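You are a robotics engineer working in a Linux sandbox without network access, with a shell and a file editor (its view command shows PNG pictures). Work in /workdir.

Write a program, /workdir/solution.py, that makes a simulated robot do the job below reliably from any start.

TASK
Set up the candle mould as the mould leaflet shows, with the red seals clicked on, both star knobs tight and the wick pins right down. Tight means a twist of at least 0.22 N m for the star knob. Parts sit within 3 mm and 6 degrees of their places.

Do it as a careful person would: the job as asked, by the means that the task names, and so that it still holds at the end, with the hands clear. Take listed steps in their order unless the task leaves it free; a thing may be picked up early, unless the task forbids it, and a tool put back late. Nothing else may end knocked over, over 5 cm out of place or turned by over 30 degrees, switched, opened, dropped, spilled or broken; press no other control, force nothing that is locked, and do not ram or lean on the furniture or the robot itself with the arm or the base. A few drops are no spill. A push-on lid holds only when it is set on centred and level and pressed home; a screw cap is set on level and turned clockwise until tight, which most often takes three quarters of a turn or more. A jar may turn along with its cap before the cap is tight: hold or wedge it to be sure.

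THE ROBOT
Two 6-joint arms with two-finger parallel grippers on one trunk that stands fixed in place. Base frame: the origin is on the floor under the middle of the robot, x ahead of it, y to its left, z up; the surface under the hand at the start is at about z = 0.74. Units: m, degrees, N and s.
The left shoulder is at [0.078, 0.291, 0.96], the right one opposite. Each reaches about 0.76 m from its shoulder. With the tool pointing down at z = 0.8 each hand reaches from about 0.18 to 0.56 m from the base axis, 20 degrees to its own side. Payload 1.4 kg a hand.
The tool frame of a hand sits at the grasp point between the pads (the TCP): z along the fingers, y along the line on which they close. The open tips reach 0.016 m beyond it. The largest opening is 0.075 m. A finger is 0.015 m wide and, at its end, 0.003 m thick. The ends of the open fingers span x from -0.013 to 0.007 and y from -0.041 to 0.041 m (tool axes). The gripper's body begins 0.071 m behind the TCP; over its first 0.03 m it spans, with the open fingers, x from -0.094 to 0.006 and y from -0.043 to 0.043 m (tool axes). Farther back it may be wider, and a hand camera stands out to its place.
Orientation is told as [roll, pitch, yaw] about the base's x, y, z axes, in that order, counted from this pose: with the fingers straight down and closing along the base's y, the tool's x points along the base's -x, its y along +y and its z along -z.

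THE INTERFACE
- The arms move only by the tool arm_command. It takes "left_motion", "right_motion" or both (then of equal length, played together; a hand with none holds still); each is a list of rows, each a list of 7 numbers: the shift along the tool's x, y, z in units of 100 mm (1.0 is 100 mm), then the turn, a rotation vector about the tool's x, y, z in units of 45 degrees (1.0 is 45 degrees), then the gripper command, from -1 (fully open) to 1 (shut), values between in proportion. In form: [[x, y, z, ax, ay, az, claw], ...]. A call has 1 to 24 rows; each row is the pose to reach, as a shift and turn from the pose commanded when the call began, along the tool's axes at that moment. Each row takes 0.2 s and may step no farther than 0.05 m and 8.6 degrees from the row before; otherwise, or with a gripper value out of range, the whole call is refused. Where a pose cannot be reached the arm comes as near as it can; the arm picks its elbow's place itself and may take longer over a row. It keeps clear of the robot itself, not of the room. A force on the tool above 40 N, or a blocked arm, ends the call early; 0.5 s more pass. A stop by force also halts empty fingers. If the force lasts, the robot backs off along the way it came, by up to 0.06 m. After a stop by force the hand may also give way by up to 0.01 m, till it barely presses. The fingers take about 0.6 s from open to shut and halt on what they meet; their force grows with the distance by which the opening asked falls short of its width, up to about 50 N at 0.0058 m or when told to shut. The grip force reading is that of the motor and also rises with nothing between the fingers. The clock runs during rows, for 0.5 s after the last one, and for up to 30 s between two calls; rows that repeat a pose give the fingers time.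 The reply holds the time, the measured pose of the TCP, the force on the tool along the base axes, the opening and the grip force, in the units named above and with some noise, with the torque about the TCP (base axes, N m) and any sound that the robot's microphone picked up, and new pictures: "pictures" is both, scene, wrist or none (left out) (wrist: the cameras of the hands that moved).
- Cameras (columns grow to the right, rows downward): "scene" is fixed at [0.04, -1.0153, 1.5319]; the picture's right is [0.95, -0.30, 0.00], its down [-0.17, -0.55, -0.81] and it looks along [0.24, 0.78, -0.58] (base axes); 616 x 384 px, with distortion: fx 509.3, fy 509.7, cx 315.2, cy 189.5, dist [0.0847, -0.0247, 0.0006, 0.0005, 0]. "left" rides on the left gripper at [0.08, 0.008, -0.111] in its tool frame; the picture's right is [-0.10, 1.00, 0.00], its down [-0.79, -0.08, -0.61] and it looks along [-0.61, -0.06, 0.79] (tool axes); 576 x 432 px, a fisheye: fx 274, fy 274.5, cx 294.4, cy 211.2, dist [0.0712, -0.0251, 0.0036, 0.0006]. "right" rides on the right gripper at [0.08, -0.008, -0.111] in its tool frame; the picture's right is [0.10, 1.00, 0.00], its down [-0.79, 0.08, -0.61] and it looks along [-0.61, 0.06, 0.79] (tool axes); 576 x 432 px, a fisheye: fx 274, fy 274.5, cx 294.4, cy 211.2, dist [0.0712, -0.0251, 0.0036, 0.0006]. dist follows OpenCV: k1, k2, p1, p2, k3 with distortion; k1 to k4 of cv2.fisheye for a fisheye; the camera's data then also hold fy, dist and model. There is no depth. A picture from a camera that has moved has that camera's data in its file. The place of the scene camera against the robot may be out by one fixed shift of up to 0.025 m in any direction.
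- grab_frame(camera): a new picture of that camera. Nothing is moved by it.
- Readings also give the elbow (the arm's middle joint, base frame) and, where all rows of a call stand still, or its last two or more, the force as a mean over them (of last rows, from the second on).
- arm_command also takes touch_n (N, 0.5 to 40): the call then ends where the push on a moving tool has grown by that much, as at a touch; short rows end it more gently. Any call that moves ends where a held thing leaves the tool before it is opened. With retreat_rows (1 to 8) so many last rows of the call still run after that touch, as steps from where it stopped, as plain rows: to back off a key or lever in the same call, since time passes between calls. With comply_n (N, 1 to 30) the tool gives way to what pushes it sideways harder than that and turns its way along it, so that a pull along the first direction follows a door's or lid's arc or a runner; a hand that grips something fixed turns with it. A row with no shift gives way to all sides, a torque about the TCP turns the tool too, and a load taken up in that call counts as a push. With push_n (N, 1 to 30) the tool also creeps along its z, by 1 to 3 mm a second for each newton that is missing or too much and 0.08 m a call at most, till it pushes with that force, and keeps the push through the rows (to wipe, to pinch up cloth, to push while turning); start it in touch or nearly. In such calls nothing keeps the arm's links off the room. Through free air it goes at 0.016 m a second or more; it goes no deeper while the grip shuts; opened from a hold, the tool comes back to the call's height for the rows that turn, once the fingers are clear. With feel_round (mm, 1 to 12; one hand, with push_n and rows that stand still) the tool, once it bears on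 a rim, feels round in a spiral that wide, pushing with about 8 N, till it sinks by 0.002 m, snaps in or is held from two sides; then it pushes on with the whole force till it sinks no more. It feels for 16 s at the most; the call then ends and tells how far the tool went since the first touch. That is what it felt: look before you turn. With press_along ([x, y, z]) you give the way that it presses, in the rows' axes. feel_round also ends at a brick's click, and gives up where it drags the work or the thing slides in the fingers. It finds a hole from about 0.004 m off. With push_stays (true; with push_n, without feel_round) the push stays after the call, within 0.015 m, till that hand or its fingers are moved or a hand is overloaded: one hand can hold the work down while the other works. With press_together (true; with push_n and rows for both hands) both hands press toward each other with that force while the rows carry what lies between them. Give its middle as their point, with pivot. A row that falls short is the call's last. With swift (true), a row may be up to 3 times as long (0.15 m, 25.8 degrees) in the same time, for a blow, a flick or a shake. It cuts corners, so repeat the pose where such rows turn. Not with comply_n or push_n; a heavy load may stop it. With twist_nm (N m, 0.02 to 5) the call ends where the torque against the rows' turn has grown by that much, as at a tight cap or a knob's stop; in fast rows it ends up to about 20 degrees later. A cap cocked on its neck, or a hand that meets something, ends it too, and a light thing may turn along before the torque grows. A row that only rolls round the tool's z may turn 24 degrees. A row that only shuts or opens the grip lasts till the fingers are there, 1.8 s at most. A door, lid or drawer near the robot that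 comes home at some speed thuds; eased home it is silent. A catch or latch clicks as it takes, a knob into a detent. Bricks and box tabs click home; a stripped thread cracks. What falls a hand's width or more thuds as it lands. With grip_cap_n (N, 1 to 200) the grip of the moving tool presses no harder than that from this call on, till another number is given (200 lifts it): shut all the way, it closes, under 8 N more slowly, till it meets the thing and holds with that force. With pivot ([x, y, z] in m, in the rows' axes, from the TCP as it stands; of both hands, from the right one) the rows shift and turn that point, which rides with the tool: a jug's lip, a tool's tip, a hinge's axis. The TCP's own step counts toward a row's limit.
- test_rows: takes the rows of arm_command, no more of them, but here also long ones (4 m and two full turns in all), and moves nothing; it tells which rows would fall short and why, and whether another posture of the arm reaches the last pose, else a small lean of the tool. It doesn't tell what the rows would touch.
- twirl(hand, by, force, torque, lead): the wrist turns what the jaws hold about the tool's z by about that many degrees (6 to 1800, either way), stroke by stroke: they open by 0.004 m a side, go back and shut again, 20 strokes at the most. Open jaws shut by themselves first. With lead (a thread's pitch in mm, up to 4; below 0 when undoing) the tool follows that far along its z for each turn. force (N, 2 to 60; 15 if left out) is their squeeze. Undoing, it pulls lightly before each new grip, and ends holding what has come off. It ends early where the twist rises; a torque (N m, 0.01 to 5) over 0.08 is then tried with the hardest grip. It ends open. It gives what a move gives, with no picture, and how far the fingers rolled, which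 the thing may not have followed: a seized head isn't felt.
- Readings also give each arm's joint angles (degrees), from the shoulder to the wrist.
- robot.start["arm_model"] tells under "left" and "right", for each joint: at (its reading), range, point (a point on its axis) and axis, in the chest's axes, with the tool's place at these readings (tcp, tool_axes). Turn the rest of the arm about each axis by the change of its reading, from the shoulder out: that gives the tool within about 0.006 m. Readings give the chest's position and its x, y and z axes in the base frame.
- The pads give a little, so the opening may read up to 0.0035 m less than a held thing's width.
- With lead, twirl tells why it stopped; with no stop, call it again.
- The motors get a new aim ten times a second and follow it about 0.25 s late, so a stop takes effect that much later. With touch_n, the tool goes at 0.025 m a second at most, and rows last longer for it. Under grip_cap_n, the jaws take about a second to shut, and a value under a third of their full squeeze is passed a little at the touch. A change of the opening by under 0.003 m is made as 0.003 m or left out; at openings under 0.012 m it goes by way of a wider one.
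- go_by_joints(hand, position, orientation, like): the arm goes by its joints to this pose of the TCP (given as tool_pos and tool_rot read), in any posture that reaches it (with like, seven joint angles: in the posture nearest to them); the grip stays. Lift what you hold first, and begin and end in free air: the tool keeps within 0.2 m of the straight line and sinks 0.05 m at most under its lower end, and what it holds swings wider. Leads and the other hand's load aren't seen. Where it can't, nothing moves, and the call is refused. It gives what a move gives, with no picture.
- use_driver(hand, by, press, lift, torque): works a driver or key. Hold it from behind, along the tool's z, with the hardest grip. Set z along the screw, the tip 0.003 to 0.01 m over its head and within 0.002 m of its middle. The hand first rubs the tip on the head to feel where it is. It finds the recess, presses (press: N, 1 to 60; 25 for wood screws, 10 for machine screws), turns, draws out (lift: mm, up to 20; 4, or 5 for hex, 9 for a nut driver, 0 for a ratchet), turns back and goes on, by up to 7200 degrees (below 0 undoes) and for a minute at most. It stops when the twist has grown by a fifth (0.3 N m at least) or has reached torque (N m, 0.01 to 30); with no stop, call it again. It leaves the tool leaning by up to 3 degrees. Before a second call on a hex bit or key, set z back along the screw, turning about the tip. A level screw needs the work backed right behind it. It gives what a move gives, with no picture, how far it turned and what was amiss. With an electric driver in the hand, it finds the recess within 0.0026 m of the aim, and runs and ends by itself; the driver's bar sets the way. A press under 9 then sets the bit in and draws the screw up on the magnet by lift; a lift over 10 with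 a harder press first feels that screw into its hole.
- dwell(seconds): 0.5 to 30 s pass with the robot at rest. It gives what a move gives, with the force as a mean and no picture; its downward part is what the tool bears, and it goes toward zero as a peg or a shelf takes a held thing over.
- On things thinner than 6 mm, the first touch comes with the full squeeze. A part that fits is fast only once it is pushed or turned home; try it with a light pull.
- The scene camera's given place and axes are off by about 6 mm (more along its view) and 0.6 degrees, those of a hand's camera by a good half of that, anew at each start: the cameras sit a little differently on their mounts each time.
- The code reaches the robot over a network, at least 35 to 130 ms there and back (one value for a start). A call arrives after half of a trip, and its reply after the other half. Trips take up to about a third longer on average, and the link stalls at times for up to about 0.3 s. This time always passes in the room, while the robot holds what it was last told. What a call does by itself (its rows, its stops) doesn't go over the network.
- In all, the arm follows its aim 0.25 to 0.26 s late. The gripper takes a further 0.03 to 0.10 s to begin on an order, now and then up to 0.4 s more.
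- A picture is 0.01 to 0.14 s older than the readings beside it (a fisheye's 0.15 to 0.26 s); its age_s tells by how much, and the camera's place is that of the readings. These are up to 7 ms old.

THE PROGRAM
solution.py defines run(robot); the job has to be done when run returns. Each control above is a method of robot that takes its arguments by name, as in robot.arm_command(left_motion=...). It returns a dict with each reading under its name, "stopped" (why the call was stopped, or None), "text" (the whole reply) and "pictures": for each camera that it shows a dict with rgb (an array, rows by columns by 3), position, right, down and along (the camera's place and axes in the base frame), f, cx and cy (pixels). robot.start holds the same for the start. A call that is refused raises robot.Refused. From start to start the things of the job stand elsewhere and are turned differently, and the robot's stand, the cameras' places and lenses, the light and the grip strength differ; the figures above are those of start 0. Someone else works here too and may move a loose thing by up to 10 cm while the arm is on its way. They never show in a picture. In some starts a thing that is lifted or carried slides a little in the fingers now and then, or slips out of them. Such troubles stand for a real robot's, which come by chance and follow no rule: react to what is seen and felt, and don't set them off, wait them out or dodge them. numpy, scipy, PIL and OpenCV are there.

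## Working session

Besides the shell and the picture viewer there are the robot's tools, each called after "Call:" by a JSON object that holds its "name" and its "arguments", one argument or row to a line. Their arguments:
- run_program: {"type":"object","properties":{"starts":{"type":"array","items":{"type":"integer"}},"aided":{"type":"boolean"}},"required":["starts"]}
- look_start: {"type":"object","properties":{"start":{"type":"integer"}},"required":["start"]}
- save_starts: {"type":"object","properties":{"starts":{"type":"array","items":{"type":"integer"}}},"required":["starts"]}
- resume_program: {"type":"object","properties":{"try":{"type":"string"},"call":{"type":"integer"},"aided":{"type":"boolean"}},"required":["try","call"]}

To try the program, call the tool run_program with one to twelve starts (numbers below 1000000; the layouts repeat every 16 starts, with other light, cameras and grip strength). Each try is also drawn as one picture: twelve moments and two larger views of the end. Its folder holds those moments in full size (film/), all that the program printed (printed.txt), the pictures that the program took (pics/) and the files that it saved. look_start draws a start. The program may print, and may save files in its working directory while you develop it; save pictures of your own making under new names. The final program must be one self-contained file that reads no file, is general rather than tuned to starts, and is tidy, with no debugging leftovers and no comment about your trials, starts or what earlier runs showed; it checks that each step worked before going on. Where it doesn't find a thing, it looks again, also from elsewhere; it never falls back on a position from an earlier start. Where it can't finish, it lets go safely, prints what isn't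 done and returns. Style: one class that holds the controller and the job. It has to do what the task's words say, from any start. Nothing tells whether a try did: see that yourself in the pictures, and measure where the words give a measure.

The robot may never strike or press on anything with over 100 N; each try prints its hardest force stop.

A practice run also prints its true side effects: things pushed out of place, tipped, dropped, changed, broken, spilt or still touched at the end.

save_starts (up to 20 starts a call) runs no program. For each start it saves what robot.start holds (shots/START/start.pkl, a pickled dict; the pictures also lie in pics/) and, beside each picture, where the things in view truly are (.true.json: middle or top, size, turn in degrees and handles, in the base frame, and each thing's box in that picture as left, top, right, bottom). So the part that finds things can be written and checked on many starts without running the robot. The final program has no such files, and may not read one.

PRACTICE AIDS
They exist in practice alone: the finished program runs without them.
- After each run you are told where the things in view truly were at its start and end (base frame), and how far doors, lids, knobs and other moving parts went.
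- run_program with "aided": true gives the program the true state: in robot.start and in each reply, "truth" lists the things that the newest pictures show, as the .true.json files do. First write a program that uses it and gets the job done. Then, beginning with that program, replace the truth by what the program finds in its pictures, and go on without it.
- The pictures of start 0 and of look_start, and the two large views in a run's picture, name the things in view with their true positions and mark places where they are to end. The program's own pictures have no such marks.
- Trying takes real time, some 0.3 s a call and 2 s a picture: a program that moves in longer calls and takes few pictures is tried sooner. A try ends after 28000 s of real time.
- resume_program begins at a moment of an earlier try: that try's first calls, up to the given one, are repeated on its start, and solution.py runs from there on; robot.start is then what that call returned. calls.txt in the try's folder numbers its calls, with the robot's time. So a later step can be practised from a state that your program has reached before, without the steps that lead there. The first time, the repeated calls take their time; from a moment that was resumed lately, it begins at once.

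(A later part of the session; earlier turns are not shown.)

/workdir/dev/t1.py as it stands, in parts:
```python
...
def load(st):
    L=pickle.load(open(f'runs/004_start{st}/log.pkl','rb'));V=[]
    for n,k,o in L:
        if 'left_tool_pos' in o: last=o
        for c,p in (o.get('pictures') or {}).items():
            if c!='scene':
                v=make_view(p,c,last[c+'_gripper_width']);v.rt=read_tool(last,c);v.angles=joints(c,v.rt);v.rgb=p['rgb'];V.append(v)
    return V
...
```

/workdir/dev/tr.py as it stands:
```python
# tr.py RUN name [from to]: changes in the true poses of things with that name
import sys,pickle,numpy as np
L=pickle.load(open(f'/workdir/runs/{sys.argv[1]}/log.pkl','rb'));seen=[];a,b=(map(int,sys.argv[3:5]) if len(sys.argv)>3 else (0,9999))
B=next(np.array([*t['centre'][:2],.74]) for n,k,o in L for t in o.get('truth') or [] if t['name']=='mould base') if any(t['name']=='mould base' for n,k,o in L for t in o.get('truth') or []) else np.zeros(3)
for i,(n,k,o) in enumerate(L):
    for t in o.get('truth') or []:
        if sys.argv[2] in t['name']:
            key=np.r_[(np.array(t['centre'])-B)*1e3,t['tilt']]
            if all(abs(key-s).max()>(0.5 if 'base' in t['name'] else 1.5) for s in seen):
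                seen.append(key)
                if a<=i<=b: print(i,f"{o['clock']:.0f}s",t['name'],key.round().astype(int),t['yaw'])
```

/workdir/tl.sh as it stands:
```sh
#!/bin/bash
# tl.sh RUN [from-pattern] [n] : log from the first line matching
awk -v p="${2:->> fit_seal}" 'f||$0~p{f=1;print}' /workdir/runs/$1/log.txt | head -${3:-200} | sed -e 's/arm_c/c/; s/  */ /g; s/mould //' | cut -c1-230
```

```bash
cd /workdir && python3 - <<'E'
import pickle, numpy as np
L=pickle.load(open('runs/023_start18/log.pkl','rb'))
for i in range(133,146):
    n,k,o=L[i]
    print(i,n,{a:np.round(b,3).tolist() if 'motion' in a else b for a,b in k.items()} if i in (137,138,139,140,142) else '')
    print('   ',o['right_tool_pos'],o['right_tool_rot'],o['right_joint angles'] if 'right_joint angles' in o else [ (a,b) for a,b in o.items() if 'joint' in a and 'right' in a], o['right_elbow'])
    if i in (137,138,139,142): print(o['text'])
E
```

```text
133 arm_command 
    [0.5458, -0.0579, 0.9302] [2.1, -24.8, 18.3] [26.3, 54.3, 0.0, 37.3, 63.4, 91.2, 7.3] [0.2699, -0.196, 1.1141]
134 arm_command 
    [0.5432, -0.0277, 0.9195] [2.4, -25.5, 21.0] [29.2, 58.1, 0.0, 32.8, 63.5, 91.2, 7.4] [0.2728, -0.1812, 1.099]
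135 arm_command 
    [0.54, -0.0295, 0.9159] [2.2, -24.6, 21.1] [29.2, 58.0, 0.0, 33.7, 63.7, 91.2, 7.3] [0.2731, -0.1808, 1.0998]
136 arm_command 
    [0.54, -0.0296, 0.9159] [2.2, -24.6, 21.1] [29.2, 58.0, 0.0, 33.7, 63.7, 91.2, 7.3] [0.2731, -0.1808, 1.0998]
137 arm_command {'right_motion': [[0.027, -0.007, 0.15, 0.002, -0.005, -0.001, -0.813], [0.053, -0.015, 0.299, 0.003, -0.011, -0.001, -0.813], [0.134, -0.021, 0.441, 0.012, 0.056, -0.003, -0.813], [0.215, -0.027, 0.583, 0.02, 0.122, -0.005, -0.813]]}
    [0.5486, -0.0239, 0.8604] [1.4, -21.1, 21.4] [29.3, 70.3, 0.0, 21.8, 66.8, 91.4, 7.4] [0.294, -0.169, 1.0492]
clock: 274.7
left_tool_pos: [0.1974, 0.4666, 1.0232]
left_tool_rot: [0.2, -15.2, 50.4]
left_wrist_force: [1.1, 0.5, 0.8]
left_ft_torque: [-0.02, 0.03, 0.04]
left_gripper_width: 0.0682
left_finger_force: 0.1
left_joint angles: [-50.4, -15.6, 0.0, 107.4, 73.1, 90.2, 0.1]
left_elbow: [0.027, 0.2612, 1.2139]
right_tool_pos: [0.5486, -0.0239, 0.8604]
right_tool_rot: [1.4, -21.1, 21.4]
right_wrist_force: [-3.3, -1.8, -0.6]
right_ft_torque: [0.01, 0.02, 0.01]
right_gripper_width: 0.0675
right_finger_force: 0.0
right_joint angles: [29.3, 70.3, 0.0, 21.8, 66.8, 91.4, 7.4]
right_elbow: [0.294, -0.169, 1.0492]
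right joints allow a turn about the tool's z of: [20.0, 0.0]
chest position: [-0.0, -0.0001, 0.96]
chest axes: [[1.0, 0.0, 0.0], [0.0, 1.0, 0.0], [0.0, 0.0, 1.0]]
138 arm_command {'right_motion': [[0.0, 0.0, 0.0, 0.0, 0.0, 0.0, -0.813]], 'pictures': 'wrist'}
    [0.5471, -0.0249, 0.858] [1.4, -20.5, 21.4] [29.3, 70.5, 0.0, 21.8, 67.2, 91.4, 7.4] [0.2942, -0.168, 1.048]
clock: 275.5
left_tool_pos: [0.1974, 0.4666, 1.0231]
left_tool_rot: [0.2, -15.2, 50.4]
left_wrist_force: [0.6, 0.6, 0.7]
left_mean force: [0.29, 0.65, 0.44]
left_ft_torque: [0.0, 0.01, 0.02]
left_gripper_width: 0.0682
left_finger_force: 0.1
left_joint angles: [-50.4, -15.6, 0.0, 107.4, 73.1, 90.2, 0.1]
left_elbow: [0.027, 0.2612, 1.2139]
right_tool_pos: [0.5471, -0.0249, 0.858]
right_tool_rot: [1.4, -20.5, 21.4]
right_wrist_force: [-2.3, -2.0, 1.7]
right_mean force: [-2.72, -1.51, 0.46]
right_ft_torque: [0.05, -0.05, 0.01]
right_gripper_width: 0.0675
right_finger_force: 0.1
right_joint angles: [29.3, 70.5, 0.0, 21.8, 67.2, 91.4, 7.4]
right_elbow: [0.2942, -0.168, 1.048]
right joints allow a turn about the tool's z of: [20.0, 0.0]
chest position: [-0.0, -0.0001, 0.96]
chest axes: [[1.0, 0.0, 0.0], [0.0, 1.0, 0.0], [0.0, 0.0, 1.0]]
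139 arm_command {'right_motion': [[0.0, 0.0, 0.0, 0.0, 0.0, 0.0, -0.813]], 'pictures': 'wrist'}
    [0.531, -0.0337, 0.8353] [0.7, -15.3, 21.7] [29.3, 71.2, 0.0, 24.9, 68.6, 91.3, 7.3] [0.2951, -0.1679, 1.0449]
clock: 276.6
left_tool_pos: [0.1973, 0.4666, 1.0231]
left_tool_rot: [0.2, -15.1, 50.4]
left_wrist_force: [-0.2, 0.7, -0.6]
left_mean force: [0.8, 0.58, 0.44]
left_ft_torque: [0.01, 0.0, 0.0]
left_gripper_width: 0.0682
left_finger_force: 0.0
left_joint angles: [-50.4, -15.6, 0.0, 107.4, 73.1, 90.2, 0.1]
left_elbow: [0.027, 0.2612, 1.2139]
right_tool_pos: [0.531, -0.0337, 0.8353]
right_tool_rot: [0.7, -15.3, 21.7]
right_wrist_force: [1.3, 0.8, -1.2]
right_mean force: [-21.49, -12.03, -5.36]
right_ft_torque: [-0.01, 0.04, -0.01]
right_gripper_width: 0.0675
right_finger_force: 0.1
right_joint angles: [29.3, 71.2, 0.0, 24.9, 68.6, 91.3, 7.3]
right_elbow: [0.2951, -0.1679, 1.0449]
right joints allow a turn about the tool's z of: [110.0, -130.0]
chest position: [-0.0, -0.0001, 0.96]
chest axes: [[1.0, 0.0, 0.0], [0.0, 1.0, 0.0], [0.0, 0.0, 1.0]]
stops so far: 1, the hardest at 40 N
stopped in row 1 (right hand): the force on the tool passed its limit at 40 N (the readings are from after the stop); the commanded pose is now the measured one
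140 arm_command {'right_motion': [[0.0, 0.0, 0.0, 0.0, 0.0, 0.0, -0.813]], 'pictures': 'wrist'}
    [0.5333, -0.0323, 0.8378] [0.8, -16.1, 21.6] [29.3, 70.4, 0.0, 25.9, 67.5, 91.3, 7.4] [0.294, -0.168, 1.0479]
141 arm_command 
    [0.5333, -0.0323, 0.8379] [0.8, -16.2, 21.6] [29.3, 70.4, 0.0, 25.9, 67.5, 91.3, 7.4] [0.294, -0.1678, 1.049]
142 arm_command {'right_motion': [[-0.085, 0.004, -0.055, -0.004, -0.036, 0.001, -0.813], [-0.17, 0.007, -0.109, -0.008, -0.072, 0.002, -0.813]]}
    [0.5287, -0.0367, 0.8255] [0.5, -14.0, 21.6] [29.1, 72.0, 0.0, 25.4, 68.6, 91.3, 7.3] [0.297, -0.1679, 1.041]
clock: 279.7
left_tool_pos: [0.1974, 0.4666, 1.0231]
left_tool_rot: [0.2, -15.1, 50.4]
left_wrist_force: [1.3, 0.0, 0.0]
left_ft_torque: [0.02, -0.01, -0.01]
left_gripper_width: 0.0682
left_finger_force: 0.0
left_joint angles: [-50.4, -15.6, 0.0, 107.4, 73.1, 90.2, 0.1]
left_elbow: [0.027, 0.2612, 1.2139]
right_tool_pos: [0.5287, -0.0367, 0.8255]
right_tool_rot: [0.5, -14.0, 21.6]
right_wrist_force: [-0.4, 0.6, -1.5]
right_ft_torque: [-0.01, 0.01, -0.01]
right_gripper_width: 0.0675
right_finger_force: 0.0
right_joint angles: [29.1, 72.0, 0.0, 25.4, 68.6, 91.3, 7.3]
right_elbow: [0.297, -0.1679, 1.041]
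right joints allow a turn about the tool's z of: [110.0, -130.0]
chest position: [-0.0, -0.0001, 0.96]
chest axes: [[1.0, 0.0, 0.0], [0.0, 1.0, 0.0], [0.0, 0.0, 1.0]]
stops so far: 2, the hardest at 40 N
stopped in row 2 (right hand): the force on the tool passed its limit at 40 N (the readings are from after the stop); the commanded pose is now the measured one
143 arm_command 
    [0.5307, -0.0353, 0.8303] [0.6, -15.3, 21.5] [29.2, 69.6, 0.0, 29.1, 66.0, 91.4, 7.3] [0.294, -0.1702, 1.052]
144 arm_command 
    [0.5324, -0.0341, 0.8328] [0.7, -16.1, 21.6] [29.2, 68.9, 0.0, 30.1, 65.0, 91.4, 7.3] [0.2929, -0.17, 1.0551]
145 arm_command 
    [0.5048, -0.0351, 0.9496] [13.1, -9.0, -28.0] [26.7, 54.3, 0.0, 32.5, 77.3, 89.6, 53.7] [0.2692, -0.1951, 1.114]
```

```bash
cd /workdir && grep -n ">> fit_part" runs/023_start20/log.txt | tail -2; ./tl.sh 023_start20 '^#546 ' 36; for r in 023_start18 023_start19 023_start20 023_start22 022_start16; do echo $r; grep -A3 ">> fit_part" runs/$r/log.txt | grep "push_n': 12" | cut -c1-200 | sed 's/.*load/load/'; done
```

```text
1266:>> fit_part right
1377:>> fit_part right
#546 1005s r c4 [-8.0 27.0 267.5] [15 -19 1] load[-2.1 29.0 134.9][-0.0 0.5 14.9] F [2 -0 1] [-0.02 0.02 -0.01] w12.6 57N 
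 true wick pin [-1 30 200] -47.0 1 foot 136
>> line_up right
 SNAP 546
#547 1006s r c1P [-8.1 27.0 267.4] [15 -19 1] load[-2.2 29.0 134.8][-0.0 0.5 14.9] F [2 1 1] [-0.01 0.05 -0.01] w12.6 57N 
 true wick pin [-1 30 200] -47.0 1 foot 136
 fit wick bar v[547] s0.80/211 b-0.1 [1.5 -0.3 119.3][0.0 -0.0 -0.1] d [1.5 -0.3 -0.4] [0.0 -0.0 -0.1]
 fit wick pin v[547] s0.95/91 b0.5 [-0.6 30.4 134.6][0.4 -0.6 14.9] d [3.2 0.4 -0.6] [0.2 -1.2 0.0]
#548 1007s r c1 [-7.9 27.7 268.2] [15 -19 1] load[-1.7 30.1 135.5][0.2 0.3 15.0] F [-2 -1 -1] [0.00 0.02 -0.03] w12.6 57N 
 true wick pin [0 30 201] -47.0 1 foot 137
#549 1008s r c1P [-7.8 27.7 268.3] [15 -19 1] load[-1.6 30.1 135.6][0.2 0.3 15.0] F [-2 -0 -1] [0.01 0.01 0.02] w12.6 57N 
 true wick pin [0 30 201] -47.0 1 foot 137
 fit wick bar v[549] s0.80/208 b-0.1 [1.3 0.2 119.1][-0.0 -0.1 0.0] d [1.3 0.2 -0.6] [-0.0 -0.1 0.0]
 fit wick pin v[549] s0.97/91 b0.7 [1.0 30.7 135.7][0.6 -0.8 14.9] d [3.6 0.5 -0.7] [0.2 -1.2 0.0]
#550 1008s r c1 [-7.1 27.6 268.6] [15 -19 1] load[-0.4 29.9 135.8][0.0 0.2 15.2] F [-0 -1 1] [0.00 0.00 0.00] w12.6 57N 
 true wick pin [1 30 202] -46.0 1 foot 137
#551 1009s r c1P [-7.1 27.6 268.6] [15 -19 1] load[-0.4 29.9 135.8][0.0 0.2 15.2] F [1 0 1] [-0.02 0.06 -0.01] w12.6 58N 
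 true wick pin [1 30 202] -46.0 1 foot 137
 fit wick bar v[551] s0.77/207 b-0.1 [1.2 0.6 119.3][-0.1 -0.1 0.1] d [1.2 0.6 -0.4] [-0.1 -0.1 0.1]
 fit wick pin v[551] s0.94/91 b0.7 [1.2 30.3 135.8][0.3 -0.6 15.1] d [2.8 0.3 -0.6] [0.1 -0.9 0.0]
 lined [-0.3 29.5 135.8][0.0 0.1 15.1]
#552 1015s r c24 {'touch_n': 5} [-7.0 28.4 198.8] [15 -20 1] load[0.5 30.9 66.2][0.1 -0.3 15.2] F [1 -0 -1] [0.02 0.03 -0.02] w12.6 57N 
 true wick pin [1 31 132] -46.0 1 foot 67
#553 1019s r c16 {'touch_n': 5} [-6.8 28.5 155.3] [15 -20 1] load[1.0 31.0 22.7][0.1 -0.4 15.2] F [1 0 2] [0.03 0.02 -0.02] w12.6 57N stopped in row 16 (right hand): the force on the tool changed by as much as was asked; the comma
 true wick pin [0 -29 85] -60.0 0 foot 21
 true wick pin [1 31 89] -46.0 2 foot 24
>> fit_part right
 SNAP 553
#554 1020s r c6 {'push_n': 12, 'press_along': [0.34, -0.01, 0.94]} [-4.9 28.5 153.6] [15 -20 1] load[4.2 31.3 21.1][0.1 -0.9 15.1] F [-1 -1 10] [-0.05 0.12 -0.02] w12.6 57N 
 true wick pin [1 -29 85] -60.0 0 foot 21
 true wick pin [2 31 88] -46.0 0 foot 24
>> release right
#555 1021s r c1 [-4.5 28.1 154.0] [15 -20 1] load[4.4 30.9 21.5][0.1 -0.9 15.1] F [-3 -1 6] [-0.05 0.00 0.00] w12.6 57N 
 true wick pin [1 -29 85] -60.0 0 foot 21
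 true wick pin [2 31 88] -46.0 0 foot 23
#556 1023s r c2 [-4.2 27.8 154.3] [15 -20 1] F [-0 0 1] [-0.03 0.03 0.01] w31.6 0N 
023_start18
load[1.5 -29.6 18.5][0.1 -0.2 30.1] F [-0 -0 12] [-0.11 0.03 0.00] w12.5 60N  stops so far: 2, the h
load[0.4 30.1 17.8][0.0 -0.1 44.9] F [-2 -2 12] [-0.06 -0.03 -0.03] w12.5 60N  stops so far: 2, the 
023_start19
load[-0.1 -28.9 18.9][0.3 -0.2 30.2] F [-0 0 12] [0.02 0.07 0.02] w12.5 53N  
load[-0.1 28.9 19.4][-0.2 -0.0 29.8] F [-1 -1 11] [0.06 0.05 0.01] w12.5 53N  
023_start20
load[1.0 -28.9 17.8][-0.0 -0.3 15.1] F [-3 -1 13] [0.04 0.20 0.00] w12.2 57N  
load[4.2 31.3 21.1][0.1 -0.9 15.1] F [-1 -1 10] [-0.05 0.12 -0.02] w12.6 57N  
023_start22
load[1.0 -30.2 19.0][-0.1 -0.2 30.0] F [-1 -1 12] [-0.09 0.08 0.03] w12.4 55N  
load[3.7 32.6 17.8][0.4 -0.9 30.1] F [-4 -2 12] [-0.13 -0.03 0.03] w12.6 55N  
022_start16
load[2.5 -30.2 20.0][0.1 -0.4 30.0] F [-0 0 11] [-0.07 0.11 -0.01] w12.6 50N  
load[0.0 29.5 18.6][0.1 -0.1 29.8] F [-1 -0 12] [-0.07 0.09 0.00] w12.6 50N  
```

```bash
cd /workdir && for r in 023_start18 023_start19 023_start20 023_start22 022_start16; do echo $r; grep -B4 -A9 ">> fit_part" runs/$r/log.txt | awk '/^#/{if($0~/w1[23]\./){print; p=1}else p=0} /true wick pin/{if(p)print}' | sed -e "s/arm_c/c/; s/  */ /g; s/stopped in row \([0-9]*\).*/STOP\1/; s/'press_along[^}]*//" | cut -c1-170; done
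```

```text
023_start18
#443 922s r c24 {'touch_n': 5} [-4.1 -32.9 192.0] [30 -11 0] load[1.0 -29.7 61.2][0.1 -0.2 30.1] F [-1 0 0] [-0.01 -0.01 -0.01] w12.5 60N stops so far: 2, the hardest at 
 true wick pin [1 -31 127] -60.0 0 foot 62
#444 926s r c15 {'touch_n': 5} [-3.4 -33.3 150.5] [30 -11 0] load[1.6 -29.9 19.7][0.2 -0.2 30.0] F [0 -1 4] [-0.04 0.03 -0.02] w12.5 60N stops so far: 2, the hardest at 4
 true wick pin [1 -31 85] -60.0 0 foot 21
#445 928s r c6 {'push_n': 12, } [-3.7 -32.8 149.3] [30 -11 0] load[1.5 -29.6 18.5][0.1 -0.2 30.1] F [-0 -0 12] [-0.11 0.03 0.00] w12.5 60N stops so far: 2, the hardest at
 true wick pin [1 -31 85] -60.0 0 foot 21
#446 928s r c1 [-3.7 -32.7 150.2] [30 -11 0] load[1.7 -29.4 19.5][0.1 -0.3 30.1] F [-3 -2 2] [-0.01 -0.01 0.00] w12.5 60N stops so far: 2, the hardest at 40 N
 true wick pin [1 -31 85] -60.0 0 foot 21
#524 1017s r c14 {'touch_n': 5} [-3.5 25.7 151.9] [45 -14 1] load[0.4 30.3 18.8][0.1 -0.1 44.9] F [-2 -2 1] [-0.03 0.02 -0.03] w12.5 60N stops so far: 2, the hardest at 4
 true wick pin [0 -31 85] -60.0 0 foot 21
 true wick pin [0 30 85] -59.0 0 foot 21
#525 1019s r c6 {'push_n': 12, } [-3.6 25.7 150.9] [45 -14 0] load[0.4 30.1 17.8][0.0 -0.1 44.9] F [-2 -2 12] [-0.06 -0.03 -0.03] w12.5 60N stops so far: 2, the hardest a
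 true wick pin [0 -31 85] -60.0 0 foot 21
 true wick pin [0 30 85] -59.0 0 foot 21
#526 1020s r c1 [-3.5 25.9 151.5] [45 -14 0] load[0.4 30.2 18.3][-0.0 -0.0 44.9] F [-2 -1 4] [-0.01 -0.08 0.00] w12.5 60N stops so far: 2, the hardest at 40 N
 true wick pin [0 -31 85] -60.0 0 foot 21
 true wick pin [0 30 85] -59.0 0 foot 21
023_start19
#529 1074s r c24 {'touch_n': 5} [-5.0 -32.6 199.2] [30 -14 -0] load[0.2 -28.9 66.8][0.3 -0.2 30.1] F [-0 0 0] [0.00 0.04 0.02] w12.5 53N 
 true wick pin [0 -30 132] -60.0 0 foot 67
#530 1078s r c16 {'touch_n': 5} [-5.2 -32.1 152.2] [30 -14 -0] load[-0.2 -28.5 19.8][0.2 -0.1 30.2] F [0 -0 3] [-0.01 0.05 -0.01] w12.5 53N 
 true wick pin [0 -30 85] -60.0 0 foot 21
#531 1080s r c6 {'push_n': 12, } [-5.3 -32.6 151.3] [30 -14 -0] load[-0.1 -28.9 18.9][0.3 -0.2 30.2] F [-0 0 12] [0.02 0.07 0.02] w12.5 53N 
 true wick pin [0 -30 85] -60.0 0 foot 21
#532 1080s r c1 [-5.3 -32.7 152.1] [30 -14 -0] load[0.1 -28.9 19.7][0.3 -0.3 30.1] F [-2 -1 4] [0.02 0.03 -0.02] w12.5 53N 
 true wick pin [0 -30 85] -60.0 0 foot 21
#569 1128s r c16 {'touch_n': 5} [-5.3 26.9 151.6] [30 -15 0] load[-0.4 29.5 20.2][-0.2 0.1 30.0] F [-1 0 4] [0.03 0.04 0.02] w12.5 52N 
 true wick pin [0 30 85] -60.0 0 foot 21
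 true wick pin [-1 -30 85] -60.0 0 foot 21
#570 1130s r c6 {'push_n': 12, } [-5.2 26.2 150.8] [29 -15 0] load[-0.1 28.9 19.4][-0.2 -0.0 29.8] F [-1 -1 11] [0.06 0.05 0.01] w12.5 53N 
 true wick pin [0 30 85] -60.0 0 foot 21
 true wick pin [-1 -30 85] -60.0 0 foot 21
#571 1130s r c1 [-4.9 26.0 151.3] [29 -16 0] load[0.4 28.8 19.9][-0.1 -0.1 29.8] F [-1 -1 4] [0.00 0.00 0.00] w12.5 53N 
 true wick pin [0 30 85] -60.0 0 foot 21
 true wick pin [-1 -30 85] -60.0 0 foot 21
023_start20
#513 963s r c24 {'touch_n': 5} [-6.5 -30.7 192.9] [15 -22 -0] load[0.1 -29.1 60.7][-0.0 -0.2 15.1] F [-0 -0 1] [0.04 0.04 -0.01] w12.2 57N 
 true wick pin [0 -30 127] -60.0 1 foot 62
#514 966s r c14 {'touch_n': 5} [-5.7 -30.5 151.0] [15 -22 -0] load[0.6 -28.7 18.8][0.1 -0.1 15.1] F [-1 -0 4] [0.05 0.09 0.03] w12.2 57N 
 true wick pin [0 -30 85] -60.0 1 foot 21
#515 968s r c6 {'push_n': 12, } [-5.8 -30.5 149.9] [15 -22 -0] load[1.0 -28.9 17.8][-0.0 -0.3 15.1] F [-3 -1 13] [0.04 0.20 0.00] w12.2 57N 
 true wick pin [1 -30 85] -60.0 0 foot 21
#516 969s r c1 [-5.3 -30.6 151.0] [15 -22 -0] load[1.7 -28.7 18.9][0.1 -0.4 15.0] F [-3 -1 3] [0.02 0.03 0.00] w12.2 57N 
 true wick pin [1 -30 85] -60.0 0 foot 21
#553 1019s r c16 {'touch_n': 5} [-6.8 28.5 155.3] [15 -20 1] load[1.0 31.0 22.7][0.1 -0.4 15.2] F [1 0 2] [0.03 0.02 -0.02] w12.6 57N STOP16
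 true wick pin [0 -29 85] -60.0 0 foot 21
 true wick pin [1 31 89] -46.0 2 foot 24
#554 1020s r c6 {'push_n': 12, } [-4.9 28.5 153.6] [15 -20 1] load[4.2 31.3 21.1][0.1 -0.9 15.1] F [-1 -1 10] [-0.05 0.12 -0.02] w12.6 57N 
 true wick pin [1 -29 85] -60.0 0 foot 21
 true wick pin [2 31 88] -46.0 0 foot 24
#555 1021s r c1 [-4.5 28.1 154.0] [15 -20 1] load[4.4 30.9 21.5][0.1 -0.9 15.1] F [-3 -1 6] [-0.05 0.00 0.00] w12.6 57N 
 true wick pin [1 -29 85] -60.0 0 foot 21
 true wick pin [2 31 88] -46.0 0 foot 23
023_start22
#470 984s r c24 {'touch_n': 5} [-4.6 -33.2 197.1] [30 -19 -0] load[1.0 -30.1 67.4][-0.1 -0.0 30.0] F [0 0 1] [0.00 -0.01 -0.01] w12.4 55N 
 true wick pin [0 -30 133] -76.0 0 foot 68
#471 988s r c16 {'touch_n': 5} [-4.7 -33.2 150.4] [30 -19 -0] load[0.9 -30.1 20.7][-0.1 0.0 30.0] F [2 1 2] [-0.03 0.03 0.04] w12.4 55N STOP16
 true wick pin [0 -30 86] -76.0 0 foot 21
#472 990s r c6 {'push_n': 12, } [-5.0 -33.5 148.6] [30 -19 -0] load[1.0 -30.2 19.0][-0.1 -0.2 30.0] F [-1 -1 12] [-0.09 0.08 0.03] w12.4 55N 
 true wick pin [0 -30 86] -76.0 0 foot 21
#473 990s r c1 [-4.5 -33.3 149.5] [30 -19 -0] load[1.5 -30.0 19.9][-0.1 -0.2 30.0] F [-2 -2 2] [-0.04 0.02 -0.02] w12.4 55N 
 true wick pin [0 -30 86] -76.0 0 foot 21
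#568 1094s r c14 {'touch_n': 5} [-8.4 25.5 150.1] [30 -36 1] load[0.2 31.3 19.1][0.2 -0.2 30.1] F [-0 0 2] [0.02 0.02 0.01] w12.6 54N 
 true wick pin [1 29 85] -72.0 1 foot 21
 true wick pin [-1 -31 85] -78.0 0 foot 21
#569 1096s r c6 {'push_n': 12, } [-6.5 25.9 148.6] [30 -37 1] load[3.7 32.6 17.8][0.4 -0.9 30.1] F [-4 -2 12] [-0.13 -0.03 0.03] w12.6 55N 
 true wick pin [2 30 85] -72.0 1 foot 21
 true wick pin [0 -30 85] -78.0 0 foot 21
#570 1097s r c1 [-6.9 26.1 150.0] [30 -37 1] load[3.0 32.7 19.2][0.4 -0.8 30.1] F [-1 -1 1] [-0.02 -0.03 0.01] w12.6 55N 
 true wick pin [2 29 85] -72.0 1 foot 20
 true wick pin [0 -30 85] -78.0 0 foot 21
022_start16
#408 858s r c24 {'touch_n': 5} [-2.9 -33.1 192.0] [30 -14 0] load[1.7 -30.2 60.1][-0.0 -0.3 30.1] F [-0 0 0] [-0.08 0.03 -0.02] w12.6 50N 
 true wick pin [1 -31 127] -45.0 0 foot 62
#409 861s r c14 {'touch_n': 5} [-2.8 -33.3 153.8] [30 -14 0] load[2.0 -30.3 21.9][0.0 -0.3 30.1] F [-2 -2 -1] [0.00 0.01 0.03] w12.6 50N STOP14
 true wick pin [1 -31 88] -45.0 0 foot 23
#410 863s r c6 {'push_n': 12, } [-2.4 -33.5 151.9] [30 -14 0] load[2.5 -30.2 20.0][0.1 -0.4 30.0] F [-0 0 11] [-0.07 0.11 -0.01] w12.6 50N 
 true wick pin [1 -31 88] -45.0 0 foot 23
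#411 864s r c1 [-2.4 -33.4 152.3] [30 -14 0] load[2.7 -29.9 20.4][0.1 -0.5 30.0] F [-2 -0 6] [0.02 0.07 -0.03] w12.6 50N 
 true wick pin [1 -31 88] -45.0 0 foot 23
#443 907s r c15 {'touch_n': 5} [-5.6 26.0 151.9] [30 -21 1] load[-0.4 29.6 19.6][0.1 0.1 29.8] F [-1 -1 2] [-0.01 -0.01 -0.02] w12.6 50N 
 true wick pin [0 30 85] -46.0 0 foot 21
 true wick pin [-1 -30 85] -45.0 0 foot 21
#444 909s r c6 {'push_n': 12, } [-5.6 25.7 150.8] [30 -21 1] load[0.0 29.5 18.6][0.1 -0.1 29.8] F [-1 -0 12] [-0.07 0.09 0.00] w12.6 50N 
 true wick pin [0 30 85] -46.0 0 foot 21
 true wick pin [-1 -30 85] -45.0 0 foot 21
#445 910s r c1 [-4.9 26.0 151.6] [30 -21 1] load[0.5 29.7 19.4][0.1 0.0 29.8] F [-3 -2 2] [-0.01 0.03 -0.03] w12.6 50N 
 true wick pin [0 30 85] -46.0 0 foot 21
 true wick pin [-1 -30 85] -45.0 0 foot 21
```

```bash
cd /workdir && ./tl.sh 023_start20 '^#556 ' 12; ls runs/023_start20 runs/023_start20/pics | head -30; cat dev/crop.py; cat dev/rp.py
```

```text
#556 1023s r c2 [-4.2 27.8 154.3] [15 -20 1] F [-0 0 1] [-0.03 0.03 0.01] w31.6 0N 
#557 1024s r c3 [-4.3 27.2 177.5] [15 -19 0] F [1 -1 -0] [0.02 -0.02 0.00] w31.6 0N 
>> check right wick pin
#558 1025s r c1P [-4.2 27.2 177.5] [15 -19 0] F [0 0 -1] [0.03 -0.01 -0.03] w31.6 0N 
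 fit wick bar v[558] s0.69/208 b-0.1 [1.9 -0.1 120.0][0.2 -0.0 -0.2] d [1.9 -0.1 0.3] [0.2 -0.0 -0.2]
 fit wick pin v[558] s0.95/45 b0.2 [0.1 30.5 20.0][0.2 0.7 15.0] d [0.1 0.5 0.2] [0.1 0.7 0.0]
#559 1026s r c2 [-5.3 28.4 177.6] [15 -20 -0] F [3 1 -0] [0.00 0.00 0.02] w43.5 0N 
#560 1031s r c20 [-233.0 -240.7 276.0] [-49 -14 1] F [1 -1 -0] [-0.02 -0.03 0.03] w43.5 0N 
cpu 66.305084417
runs/023_start20:
calls.txt
film
film.png
log.pkl
log.txt
pics
printed.txt
solution.py
states.pkl

runs/023_start20/pics:
000_left.json
000_left.png
000_right.json
000_right.png
000_scene.json
000_scene.png
006_right.json
006_right.png
009_right.json
009_right.png
011_right.json
011_right.png
014_right.json
014_right.png
017_right.json
017_right.png
019_right.json
019_right.png
# crop.py RUN "n1,n2.." x0 y0 x1 y1 scale cols
import sys,pickle,cv2,numpy as np
L=pickle.load(open(f'/workdir/runs/{sys.argv[1]}/log.pkl','rb'))
x0,y0,x1,y1=map(int,sys.argv[3:7]);s=float(sys.argv[7]);cols=int(sys.argv[8]);t=[]
for n in eval('['+sys.argv[2]+']'):
    for c,p in L[n][2]['pictures'].items():
        if c=='scene': continue
        im=cv2.imdecode(p['png'],1)[y0:y1,x0:x1,::-1];im=cv2.resize(im,None,fx=s,fy=s,interpolation=cv2.INTER_CUBIC)
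        cv2.putText(im,str(n),(4,16),0,.55,(0,255,255),1);t.append(im)
while len(t)%cols:t.append(0*t[0])
cv2.imwrite('/workdir/v/a.png',np.vstack([np.hstack(t[i:i+cols]) for i in range(0,len(t),cols)]))
# offline replay: from rp import *; replay('005_start0'); show(fit numbers)
import sys
exec(''.join(open('/workdir/'+f).read() for f in('src/a_geo.py','src/b_shapes.py','src/c_job.py','dev/harness.py')))
np.set_printoptions(precision=2,suppress=True,linewidth=200)
def replay(folder,upto=None):
    global _KEEP
    _KEEP=True;_LOG.clear();_TXT.clear();_FITS.clear()
    L=_load('/workdir/runs/'+folder)
    try: _run(_Robot(None,L[:upto+1] if upto else L))
    except _Done: pass
    except RuntimeError as e: print('RuntimeError',e)
    open('/workdir/v/replay.txt','w').write('\n'.join(_TXT)+'\n');return _JOB[0]
def overlay(F,i=0,size=520,pad=25):
    v=F.views[i];e=visible_edges(v,F.shape,F.r.pose,F.others);u=project(v,apply(inverse(v.camera)@F.r.pose,e[:,:3] if len(e) else F.shape.points))
    c=(u.min(0)+u.max(0))/2;h=(u.max(0)-u.min(0)).max()/2+pad;s=size/(2*h)
    im=cv2.warpAffine(v.rgb[...,::-1],np.array([[s,0,size/2-s*c[0]],[0,s,size/2-s*c[1]]]),(size,size),flags=cv2.INTER_CUBIC)
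    if len(e):
        q,n,w=match_edges(v,inverse(v.camera)@F.r.pose,e,1.5);good=(abs(((u-q)*n).sum(1))<.9)&(w>.5)
        for p,g in zip(u,good): cv2.circle(im,tuple(np.round((p-c)*s+size/2).astype(int)),1,(255,255,0) if g else (255,0,255),-1)
    cv2.putText(im,f'{v.n} {F.shape.name} {F.r.score:.2f}',(4,16),0,.55,(0,255,255),1);return im
def show(nums,cols=3,size=520,out='/workdir/v/a.png'):
    t=[overlay(_FITS[n],0,size) if np.isscalar(n) else overlay(_FITS[n[0]],n[1],size) for n in nums]
    while len(t)%cols: t.append(0*t[0])
    cv2.imwrite(out,np.vstack([np.hstack(t[i:i+cols]) for i in range(0,len(t),cols)]))
def fits(): return _FITS
if __name__=='__main__':
    replay(sys.argv[1],int(sys.argv[2]) if len(sys.argv)>2 else None)
    if len(sys.argv)>3: show(eval(sys.argv[3]))
```

```bash
cd /workdir && grep -A3 ">> check right wick pin\|>> check left wick pin" runs/022_start16/log.txt runs/023_start20/log.txt runs/023_start19/log.txt | grep "fit wick pin" | cut -c1-150; python3 dev/crop.py 023_start20 "519,558" 200 120 400 320 3 2
```

```text
runs/022_start16/log.txt-   fit wick pin v[414] s0.98/43 b0.0 [0.2 -29.7 20.2][-0.6 0.5 30.0] d [0.2 0.3 0.4] [-0.8 0.4 0.0]
runs/022_start16/log.txt-   fit wick pin v[448] s0.96/44 b0.2 [0.1 30.2 19.8][-0.1 0.5 30.0] d [0.1 0.2 0.0] [-0.3 0.4 0.0]
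runs/023_start20/log.txt-   fit wick pin v[558] s0.95/45 b0.2 [0.1 30.5 20.0][0.2 0.7 15.0] d [0.1 0.5 0.2] [0.1 0.7 0.0]
runs/023_start19/log.txt-   fit wick pin v[535] s0.96/41 b0.2 [-0.3 -29.3 19.6][0.0 0.3 30.0] d [-0.3 0.7 -0.2] [-0.0 0.3 0.0]
runs/023_start19/log.txt-   fit wick pin v[574] s0.99/40 b0.3 [0.1 30.3 19.6][-0.1 0.4 30.0] d [0.1 0.3 -0.2] [-0.2 0.4 0.0]
```

View /workdir/v/a.png

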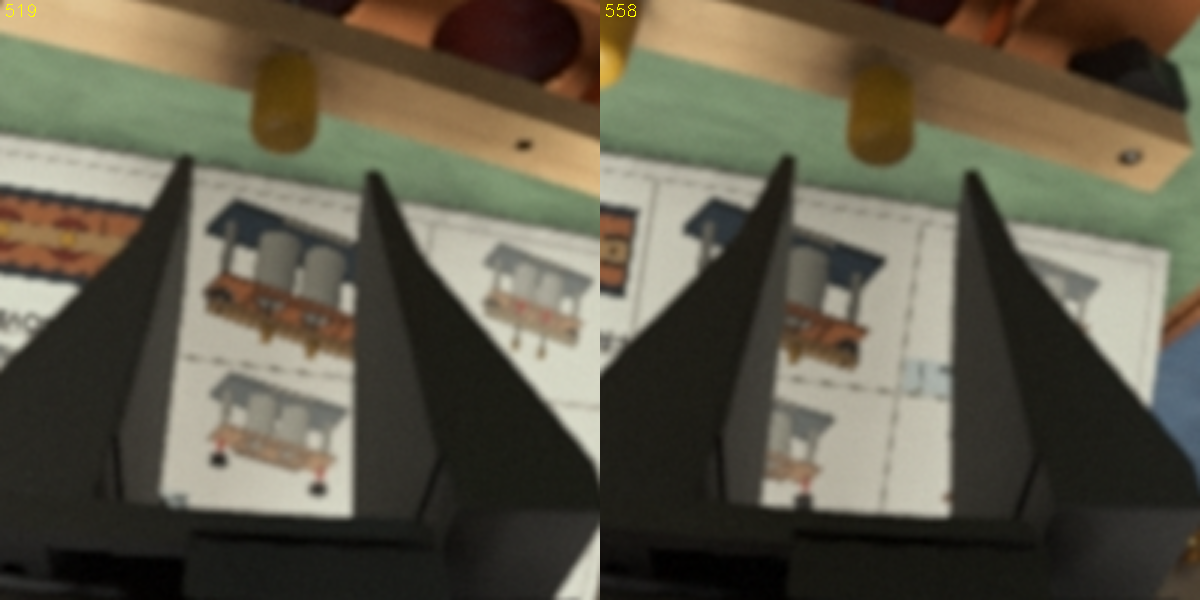

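```bash
cd /workdir && python3 dev/tr.py 023_start22 "mould base" | tail -12; ./tl.sh 023_start22 '^#396 ' 24 | cut -c1-200
```

```text
0 0s mould base [ 0  0 66  0] -90.0
72 169s mould base [ 0  0 67  0] -90.0
410 897s mould base [ 1  0 66  0] -90.0
412 899s mould base [ 2  1 66  0] -91.0
#396 862s l c23 [-3.8 89.9 123.0] [45 0 0] F [3 -3 0] [0.00 0.02 -0.05] w51.7 0N 
#397 863s l c2 {'grip_cap_n': 35} [-3.2 90.2 125.0] [45 0 0] F [-5 3 1] [-0.25 -0.26 0.06] w32.8 33N 
#398 868s l c22 {'twist_nm': 0.2} [0.4 95.8 125.2] [-119 0 -0] F [3 -3 2] [0.16 0.15 0.01] w32.8 32N 
#399 870s l c2 [0.6 95.8 124.1] [-120 0 -0] F [1 -1 -0] [0.02 0.01 0.00] w51.8 0N 
#400 875s l c23 [-3.5 88.9 123.7] [45 0 0] F [2 -2 0] [0.01 0.01 -0.04] w51.8 0N 
#401 876s l c2 {'grip_cap_n': 35} [-2.8 90.1 125.9] [45 0 0] F [-3 2 -0] [-0.16 -0.19 -0.04] w32.6 33N 
#402 881s l c22 {'twist_nm': 0.2} [0.5 96.2 126.0] [-119 1 -0] F [3 -2 5] [-0.01 0.02 0.04] w32.4 32N 
#403 882s l c2 [0.6 96.0 125.1] [-119 1 -0] F [1 -2 -0] [0.03 -0.03 0.01] w52.4 0N 
#404 888s l c23 [-2.5 89.4 123.2] [45 -0 0] F [4 -2 -1] [0.01 0.04 -0.02] w52.4 0N 
#405 889s l c2 {'grip_cap_n': 35} [-2.9 90.1 125.3] [45 0 0] F [1 -0 2] [0.17 0.14 0.00] w33.0 32N 
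#406 891s l c22 {'twist_nm': 0.2} [-6.3 92.4 124.6] [7 1 0] F [-3 1 -0] [0.04 0.06 -0.09] w33.0 32N stopped in row 6 (left hand): the torque grew by the amount asked; the commanded pose is now the mea
#407 892s l c2 [-6.1 92.8 124.2] [7 1 0] F [2 -2 -1] [0.01 0.01 -0.01] w52.0 0N 
#408 894s l c6 [-2.4 89.9 123.7] [45 0 0] F [4 -3 -0] [-0.03 0.03 -0.05] w52.0 0N 
#409 896s l c2 {'grip_cap_n': 60} [-2.4 90.8 123.3] [46 0 0] F [-5 2 1] [-0.21 -0.29 0.07] w32.3 55N 
>> tighten left
#410 897s l c2 [-2.6 90.3 123.3] [43 0 1] F [-6 3 -0] [-0.49 -0.20 0.24] w32.3 55N 
#411 898s l c2 [-1.7 90.7 123.4] [40 -0 0] F [-4 2 0] [-0.13 -0.06 0.25] w32.3 55N 
#412 899s l c2 [-1.5 90.6 123.3] [37 0 1] F [-4 3 -0] [-0.11 -0.10 0.32] w32.3 54N 
#413 900s l c2 [-1.2 90.3 123.1] [33 -0 0] F [-4 2 0] [-0.11 -0.03 0.40] w32.3 55N 
#414 901s l c2 [-1.6 90.2 123.0] [30 -0 0] F [-4 2 -0] [-0.21 -0.02 0.45] w32.3 55N 
#415 902s l c2 [-1.4 90.3 123.0] [26 -0 0] F [-4 3 -0] [-0.42 -0.05 0.49] w32.3 55N 
#416 903s l c2 [-2.1 92.1 124.1] [24 -0 0] F [2 -2 0] [0.02 -0.06 0.06] w52.2 0N 
#417 904s l c3 [-1.7 92.1 154.6] [24 -0 0] F [-4 3 -1] [-0.06 0.00 0.00] w52.2 0N 
>> check left star knob
```

```bash
cd /workdir && for r in 021_start5 022_start16 023_start18 023_start19 023_start20 023_start22; do echo $r; awk '/^>> tighten (left|right)/{f=1;printf "   %s:", $3;next} f&&/^#/{ if($0~/w5[0-9]/){f=0;print ""} else {match($0,/\[[-0-9. ]*\] w/); s=substr($0,RSTART+1,RLENGTH-4); split(s,a," "); printf " %s", a[3]}}' runs/$r/log.txt; python3 dev/tr.py $r "mould base" | tail -3; done; grep -i "knob" runs/023_start22/printed.txt | head
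```

```text
021_start5
493 940s mould base [ 0  0 66  0] -90.0
022_start16
   right: 0.20 0.31 0.36 0.38 0.38 0.27 0.37 0.47 0.51
   right: 0.20 0.27 0.35 0.35 0.45 0.58
0 0s mould base [ 0  0 66  0] -90.0
265 550s mould base [ 0  0 67  0] -90.0
023_start18
   right: 0.23 0.24 0.30 0.32 0.41 0.46 0.65
   right: 0.20 0.36 0.40 0.45 0.46
247 452s mould base [ 0  0 67  0] -90.0
305 627s mould base [-1  0 66  0] -90.0
313 647s mould base [-1  0 67  0] -90.0
023_start19
   right: 0.20 0.30 0.26 0.23 0.24 0.32 0.53 0.50
   right: 0.15 0.26 0.26 0.40 0.44 0.45
0 0s mould base [ 0  0 66  0] -90.0
372 776s mould base [ 0  0 67  0] -90.0
023_start20
   right: 0.22 0.31 0.37 0.42 0.49 0.49
   right: 0.22 0.32 0.39 0.39 0.52 0.59
302 581s mould base [ 0  0 67  0] -90.0
317 617s mould base [ 1  0 67  0] -90.0
319 619s mould base [ 1  0 66  0] -90.0
023_start22
   right: 0.24 0.23 0.29 0.25 0.38 0.36 0.42 0.46 0.56
   left: 0.24 0.25 0.32 0.40 0.45 0.49
72 169s mould base [ 0  0 67  0] -90.0
410 897s mould base [ 1  0 66  0] -90.0
412 899s mould base [ 2  1 66  0] -91.0
```

```bash
cd /workdir && cat dev/ed.py; cp src/c_job.py dev/c_job_v4.py; cp src/a_geo.py dev/a_geo_v4.py; cp src/b_shapes.py dev/b_shapes_v4.py; for r in 022_start16 023_start18 023_start19 023_start20 023_start22 023_start17 023_start31; do awk -v r=$r '/^>> (line_up|check|fit_knob)/{f=1} /^>> (take|seek|review|plan)/{f=0} f&&prev~/^#|true/&&/fit (mould base|pouring plate|wick bar)/{match($0,/ s[0-9.]*\/[0-9]*/); s=substr($0,RSTART+2,RLENGTH-2); split(s,a,"/"); n++; if(a[1]<0.62||a[2]<110) print r, substr($0,1,120)} {prev=$0} END{print r, n}' runs/$r/log.txt; done; cat dev/feas.py
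```

```text
# tiny edit helpers:  from ed import *;  sub('c_job', old, new);  cut('c_job', first_marker, next_marker, new)
import glob
def path(f): return (glob.glob(f'/workdir/src/{f}*.py') or [f'/workdir/dev/{f}.py'])[0]
def sub(f,old,new):
    s=open(path(f)).read();assert s.count(old)==1,(s.count(old),old);open(path(f),'w').write(s.replace(old,new))
def cut(f,a,b,new):
    s=open(path(f)).read();assert s.count(a)==1,(s.count(a),a);i=s.index(a);j=s.index(b,i+1) if b else len(s);open(path(f),'w').write(s[:i]+new+s[j:])
022_start16    fit mould base v[165] s0.00/0 b0.0 [0.0 0.0 0.0][0.0 0.0 0.0] d [0.0 0.0 0.0] [0.0 0.0 0.0]
022_start16    fit mould base v[167] s0.00/0 b0.0 [0.0 0.0 0.0][0.0 0.0 0.0] d [0.0 0.0 0.0] [0.0 0.0 0.0]
022_start16    fit mould base v[173] s0.98/44 b0.0 [-0.1 0.6 0.0][-0.1 -0.0 -0.1] d [-0.1 0.6 0.0] [-0.1 -0.0 -0.1]
022_start16 51
023_start18    fit mould base v[195] s0.00/0 b0.0 [0.0 0.0 0.0][0.0 0.0 0.0] d [0.0 0.0 0.0] [0.0 0.0 0.0]
023_start18    fit mould base v[197] s0.00/0 b0.0 [0.0 0.0 0.0][0.0 0.0 0.0] d [0.0 0.0 0.0] [0.0 0.0 0.0]
023_start18    fit mould base v[202] s0.81/30 b0.0 [0.2 -0.1 -0.0][0.0 0.1 0.0] d [0.2 -0.1 -0.0] [0.0 0.1 0.0]
023_start18 80
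023_start19    fit mould base v[103] s0.26/248 b-0.3 [0.7 -0.4 1.9][-0.0 0.0 -0.3] d [0.7 -0.4 1.9] [-0.0 0.0 -0.3]
023_start19    fit mould base v[120] s0.52/270 b0.6 [1.9 -1.0 0.6][-0.0 0.0 -0.1] d [1.9 -1.0 0.6] [-0.0 0.0 -0.1]
023_start19    fit mould base v[246] s0.00/0 b0.0 [0.0 0.0 0.0][0.0 0.0 0.0] d [0.0 0.0 0.0] [0.0 0.0 0.0]
023_start19    fit mould base v[248] s0.00/0 b0.0 [0.0 0.0 0.0][0.0 0.0 0.0] d [0.0 0.0 0.0] [0.0 0.0 0.0]
023_start19    fit mould base v[253] s0.88/33 b0.0 [0.4 -0.0 -0.0][0.0 0.0 0.0] d [0.4 -0.0 -0.0] [0.0 0.0 0.0]
023_start19 79
023_start20    fit mould base v[193] s0.00/0 b0.0 [0.0 0.0 0.0][0.0 0.0 0.0] d [0.0 0.0 0.0] [0.0 0.0 0.0]
023_start20    fit mould base v[195] s0.00/0 b0.0 [0.0 0.0 0.0][0.0 0.0 0.0] d [0.0 0.0 0.0] [0.0 0.0 0.0]
023_start20    fit mould base v[197] s0.00/0 b0.0 [0.0 0.0 0.0][0.0 0.0 0.0] d [0.0 0.0 0.0] [0.0 0.0 0.0]
023_start20    fit mould base v[202] s0.83/42 b0.0 [-0.1 0.0 0.0][0.0 -0.0 -0.2] d [-0.1 0.0 0.0] [0.0 -0.0 -0.2]
023_start20 101
023_start22    fit mould base v[149] s0.99/68 b0.3 [1.3 -0.2 0.0][-0.0 0.0 -0.1] d [1.3 -0.2 0.0] [-0.0 0.0 -0.1]
023_start22    fit mould base v[151] s0.92/82 b0.3 [1.2 -0.4 0.1][-0.0 -0.0 -0.1] d [1.2 -0.4 0.1] [-0.0 -0.0 -0.1]
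023_start22    fit mould base v[153] s0.96/70 b0.2 [0.4 0.0 -0.4][-0.1 0.2 -0.0] d [0.4 0.0 -0.4] [-0.1 0.2 -0.0]
023_start22    fit mould base v[155] s0.99/73 b0.1 [0.7 0.3 -0.5][-0.1 0.2 -0.0] d [0.7 0.3 -0.5] [-0.1 0.2 -0.0]
023_start22    fit mould base v[159] s0.99/63 b0.1 [1.1 -0.4 0.2][-0.1 0.2 -0.0] d [1.1 -0.4 0.2] [-0.1 0.2 -0.0]
023_start22    fit mould base v[161] s0.97/75 b0.2 [2.2 -1.3 0.9][-0.2 0.1 -0.1] d [2.2 -1.3 0.9] [-0.2 0.1 -0.1]
023_start22    fit mould base v[163] s0.84/74 b0.4 [2.9 -0.6 0.8][0.1 -0.2 -0.3] d [2.9 -0.6 0.8] [0.1 -0.2 -0.3]
023_start22    fit mould base v[165] s0.79/80 b0.3 [2.1 -0.6 0.7][0.1 -0.2 -0.3] d [2.1 -0.6 0.7] [0.1 -0.2 -0.3]
023_start22    fit mould base v[168] s0.83/71 b0.2 [1.0 -2.2 1.1][-0.2 0.0 -0.3] d [1.0 -2.2 1.1] [-0.2 0.0 -0.3]
023_start22    fit mould base v[170] s0.80/78 b0.2 [1.0 -0.6 0.5][0.1 -0.2 -0.3] d [1.0 -0.6 0.5] [0.1 -0.2 -0.3]
023_start22    fit mould base v[175] s1.00/74 b0.3 [-0.0 -2.4 0.9][-0.3 0.0 -0.2] d [-0.0 -2.4 0.9] [-0.3 0.0 -0.2]
023_start22    fit mould base v[177] s0.86/83 b0.3 [1.2 -0.6 0.4][0.1 -0.2 -0.3] d [1.2 -0.6 0.4] [0.1 -0.2 -0.3]
023_start22    fit mould base v[179] s0.79/78 b0.3 [1.0 -0.4 0.1][0.1 -0.1 -0.3] d [1.0 -0.4 0.1] [0.1 -0.1 -0.3]
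023_start22    fit mould base v[181] s0.78/80 b0.2 [1.2 -1.8 0.9][-0.2 0.1 -0.1] d [1.2 -1.8 0.9] [-0.2 0.1 -0.1]
023_start22    fit mould base v[183] s0.96/77 b0.5 [1.1 -2.8 1.4][-0.2 -0.1 -0.2] d [1.1 -2.8 1.4] [-0.2 -0.1 -0.2]
023_start22    fit mould base v[185] s0.82/79 b0.2 [1.3 -1.2 0.6][-0.1 -0.0 -0.2] d [1.3 -1.2 0.6] [-0.1 -0.0 -0.2]
023_start22    fit mould base v[189] s0.93/77 b0.4 [0.7 -2.1 0.9][-0.2 -0.0 -0.2] d [0.7 -2.1 0.9] [-0.2 -0.0 -0.2]
023_start22    fit mould base v[191] s0.89/86 b0.3 [0.7 -2.0 0.8][-0.3 0.1 -0.2] d [0.7 -2.0 0.8] [-0.3 0.1 -0.2]
023_start22    fit mould base v[193] s0.94/83 b0.3 [0.8 -1.9 0.8][-0.2 0.0 -0.1] d [0.8 -1.9 0.8] [-0.2 0.0 -0.1]
023_start22    fit mould base v[195] s0.98/77 b0.3 [0.7 -1.3 0.3][-0.2 0.1 -0.0] d [0.7 -1.3 0.3] [-0.2 0.1 -0.0]
023_start22    fit mould base v[217] s0.00/0 b0.0 [0.0 0.0 0.0][0.0 0.0 0.0] d [0.0 0.0 0.0] [0.0 0.0 0.0]
023_start22    fit mould base v[219] s0.00/0 b0.0 [0.0 0.0 0.0][0.0 0.0 0.0] d [0.0 0.0 0.0] [0.0 0.0 0.0]
023_start22    fit mould base v[224] s0.75/41 b0.0 [-0.1 0.2 0.0][-0.0 -0.0 0.0] d [-0.1 0.2 0.0] [-0.0 -0.0 0.0]
023_start22    fit pouring plate v[435] s0.57/132 b-0.4 [2.5 -0.2 93.5][-0.1 0.1 -0.6] d [2.5 -0.2 -1.0] [-0.1 0.1 -0.6]
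023_start22    fit wick bar v[491] s0.20/170 b-0.2 [2.3 0.0 120.9][-0.2 0.0 0.3] d [2.3 0.0 1.2] [-0.2 0.0 0.3]
023_start22    fit wick bar v[503] s0.37/177 b0.3 [2.7 -1.3 120.4][0.1 0.0 -0.3] d [2.7 -1.3 0.7] [0.1 0.0 -0.3]
023_start22    fit wick bar v[513] s0.22/173 b-0.1 [1.9 -0.5 120.3][-0.3 0.0 0.5] d [1.9 -0.5 0.6] [-0.3 0.0 0.5]
023_start22    fit wick bar v[521] s0.41/168 b0.4 [3.0 -1.1 120.6][0.2 0.0 -0.5] d [3.0 -1.1 0.9] [0.2 0.0 -0.5]
023_start22    fit wick bar v[525] s0.17/155 b0.2 [1.6 -0.3 120.3][-0.2 0.0 0.3] d [1.6 -0.3 0.6] [-0.2 0.0 0.3]
023_start22    fit wick bar v[558] s0.31/144 b0.1 [3.1 -1.0 121.0][-0.0 0.0 -0.1] d [3.1 -1.0 1.3] [-0.0 0.0 -0.1]
023_start22 102
023_start17 11
023_start31    fit mould base v[160] s0.55/254 b0.3 [-0.8 0.8 -0.8][0.4 -0.1 -0.1] d [-0.8 0.8 -0.8] [0.4 -0.1 -0.1]
023_start31    fit mould base v[255] s0.49/257 b0.4 [-1.0 0.6 -0.7][0.2 -0.0 -0.2] d [-1.0 0.6 -0.7] [0.2 -0.0 -0.2]
023_start31 52
# planner feasibility on true layouts
import sys,time;sys.path.insert(0,'/workdir/dev')
from rp import *
from lay import layout
NAMES={'mould seal':SEAL,'mould tube':TUBE,'pouring plate':PLATE,'star knob':KNOB,'wick bar':BAR,'wick pin':PIN,'pin block':STAND}
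def job(s):
    L=layout(s);b=[t for t in L if t['name']=='mould base'];b=b[0]['centre'] if b else (.435,-.075)
    j=object.__new__(CandleMould);j.parts=[Record(shape=BASE,pose=np.eye(4),loose=False)];j.clutter=np.zeros((0,3));j.arms={}
    for h in SIDE:
        e=np.zeros(18);e[:2]=.435-b[0],-.15-b[1];j.arms[h]=Record(errors=e,local=np.eye(4),load=None,held=None)
    for t in L:
        if t['name'] in NAMES:
            sh=NAMES[t['name']];j.parts.append(Record(shape=sh,loose=True,pose=flat(t['centre'][0]-b[0],t['centre'][1]-b[1],.006*(sh is PIN),(t['yaw']+90)*DEG)))
    return j,b
if __name__=='__main__':
  for s in eval(sys.argv[1]):
    j,b=job(s);o=[];t0=time.time()
    for sh in (SEAL,TUBE,PLATE,KNOB,BAR,PIN):
        goals=list(sh.places)
        while goals and any(p.shape is sh and p.loose for p in j.parts):
            p=j.plan(sh,goals);o.append(f"{sh.name.split()[-1]}:{p.hand[0]}{180-round(slant(p.held)/DEG)}{"%+.0f"%(p.roll/DEG) if p.roll else ""}/{p.cost:.0f}")
            p.part.pose,p.part.loose=p.goal,False;goals=[g for g in goals if g is not p.goal]
    print(s,b[:2],' '.join(o),f'{time.time()-t0:.0f}s',flush=True)
```

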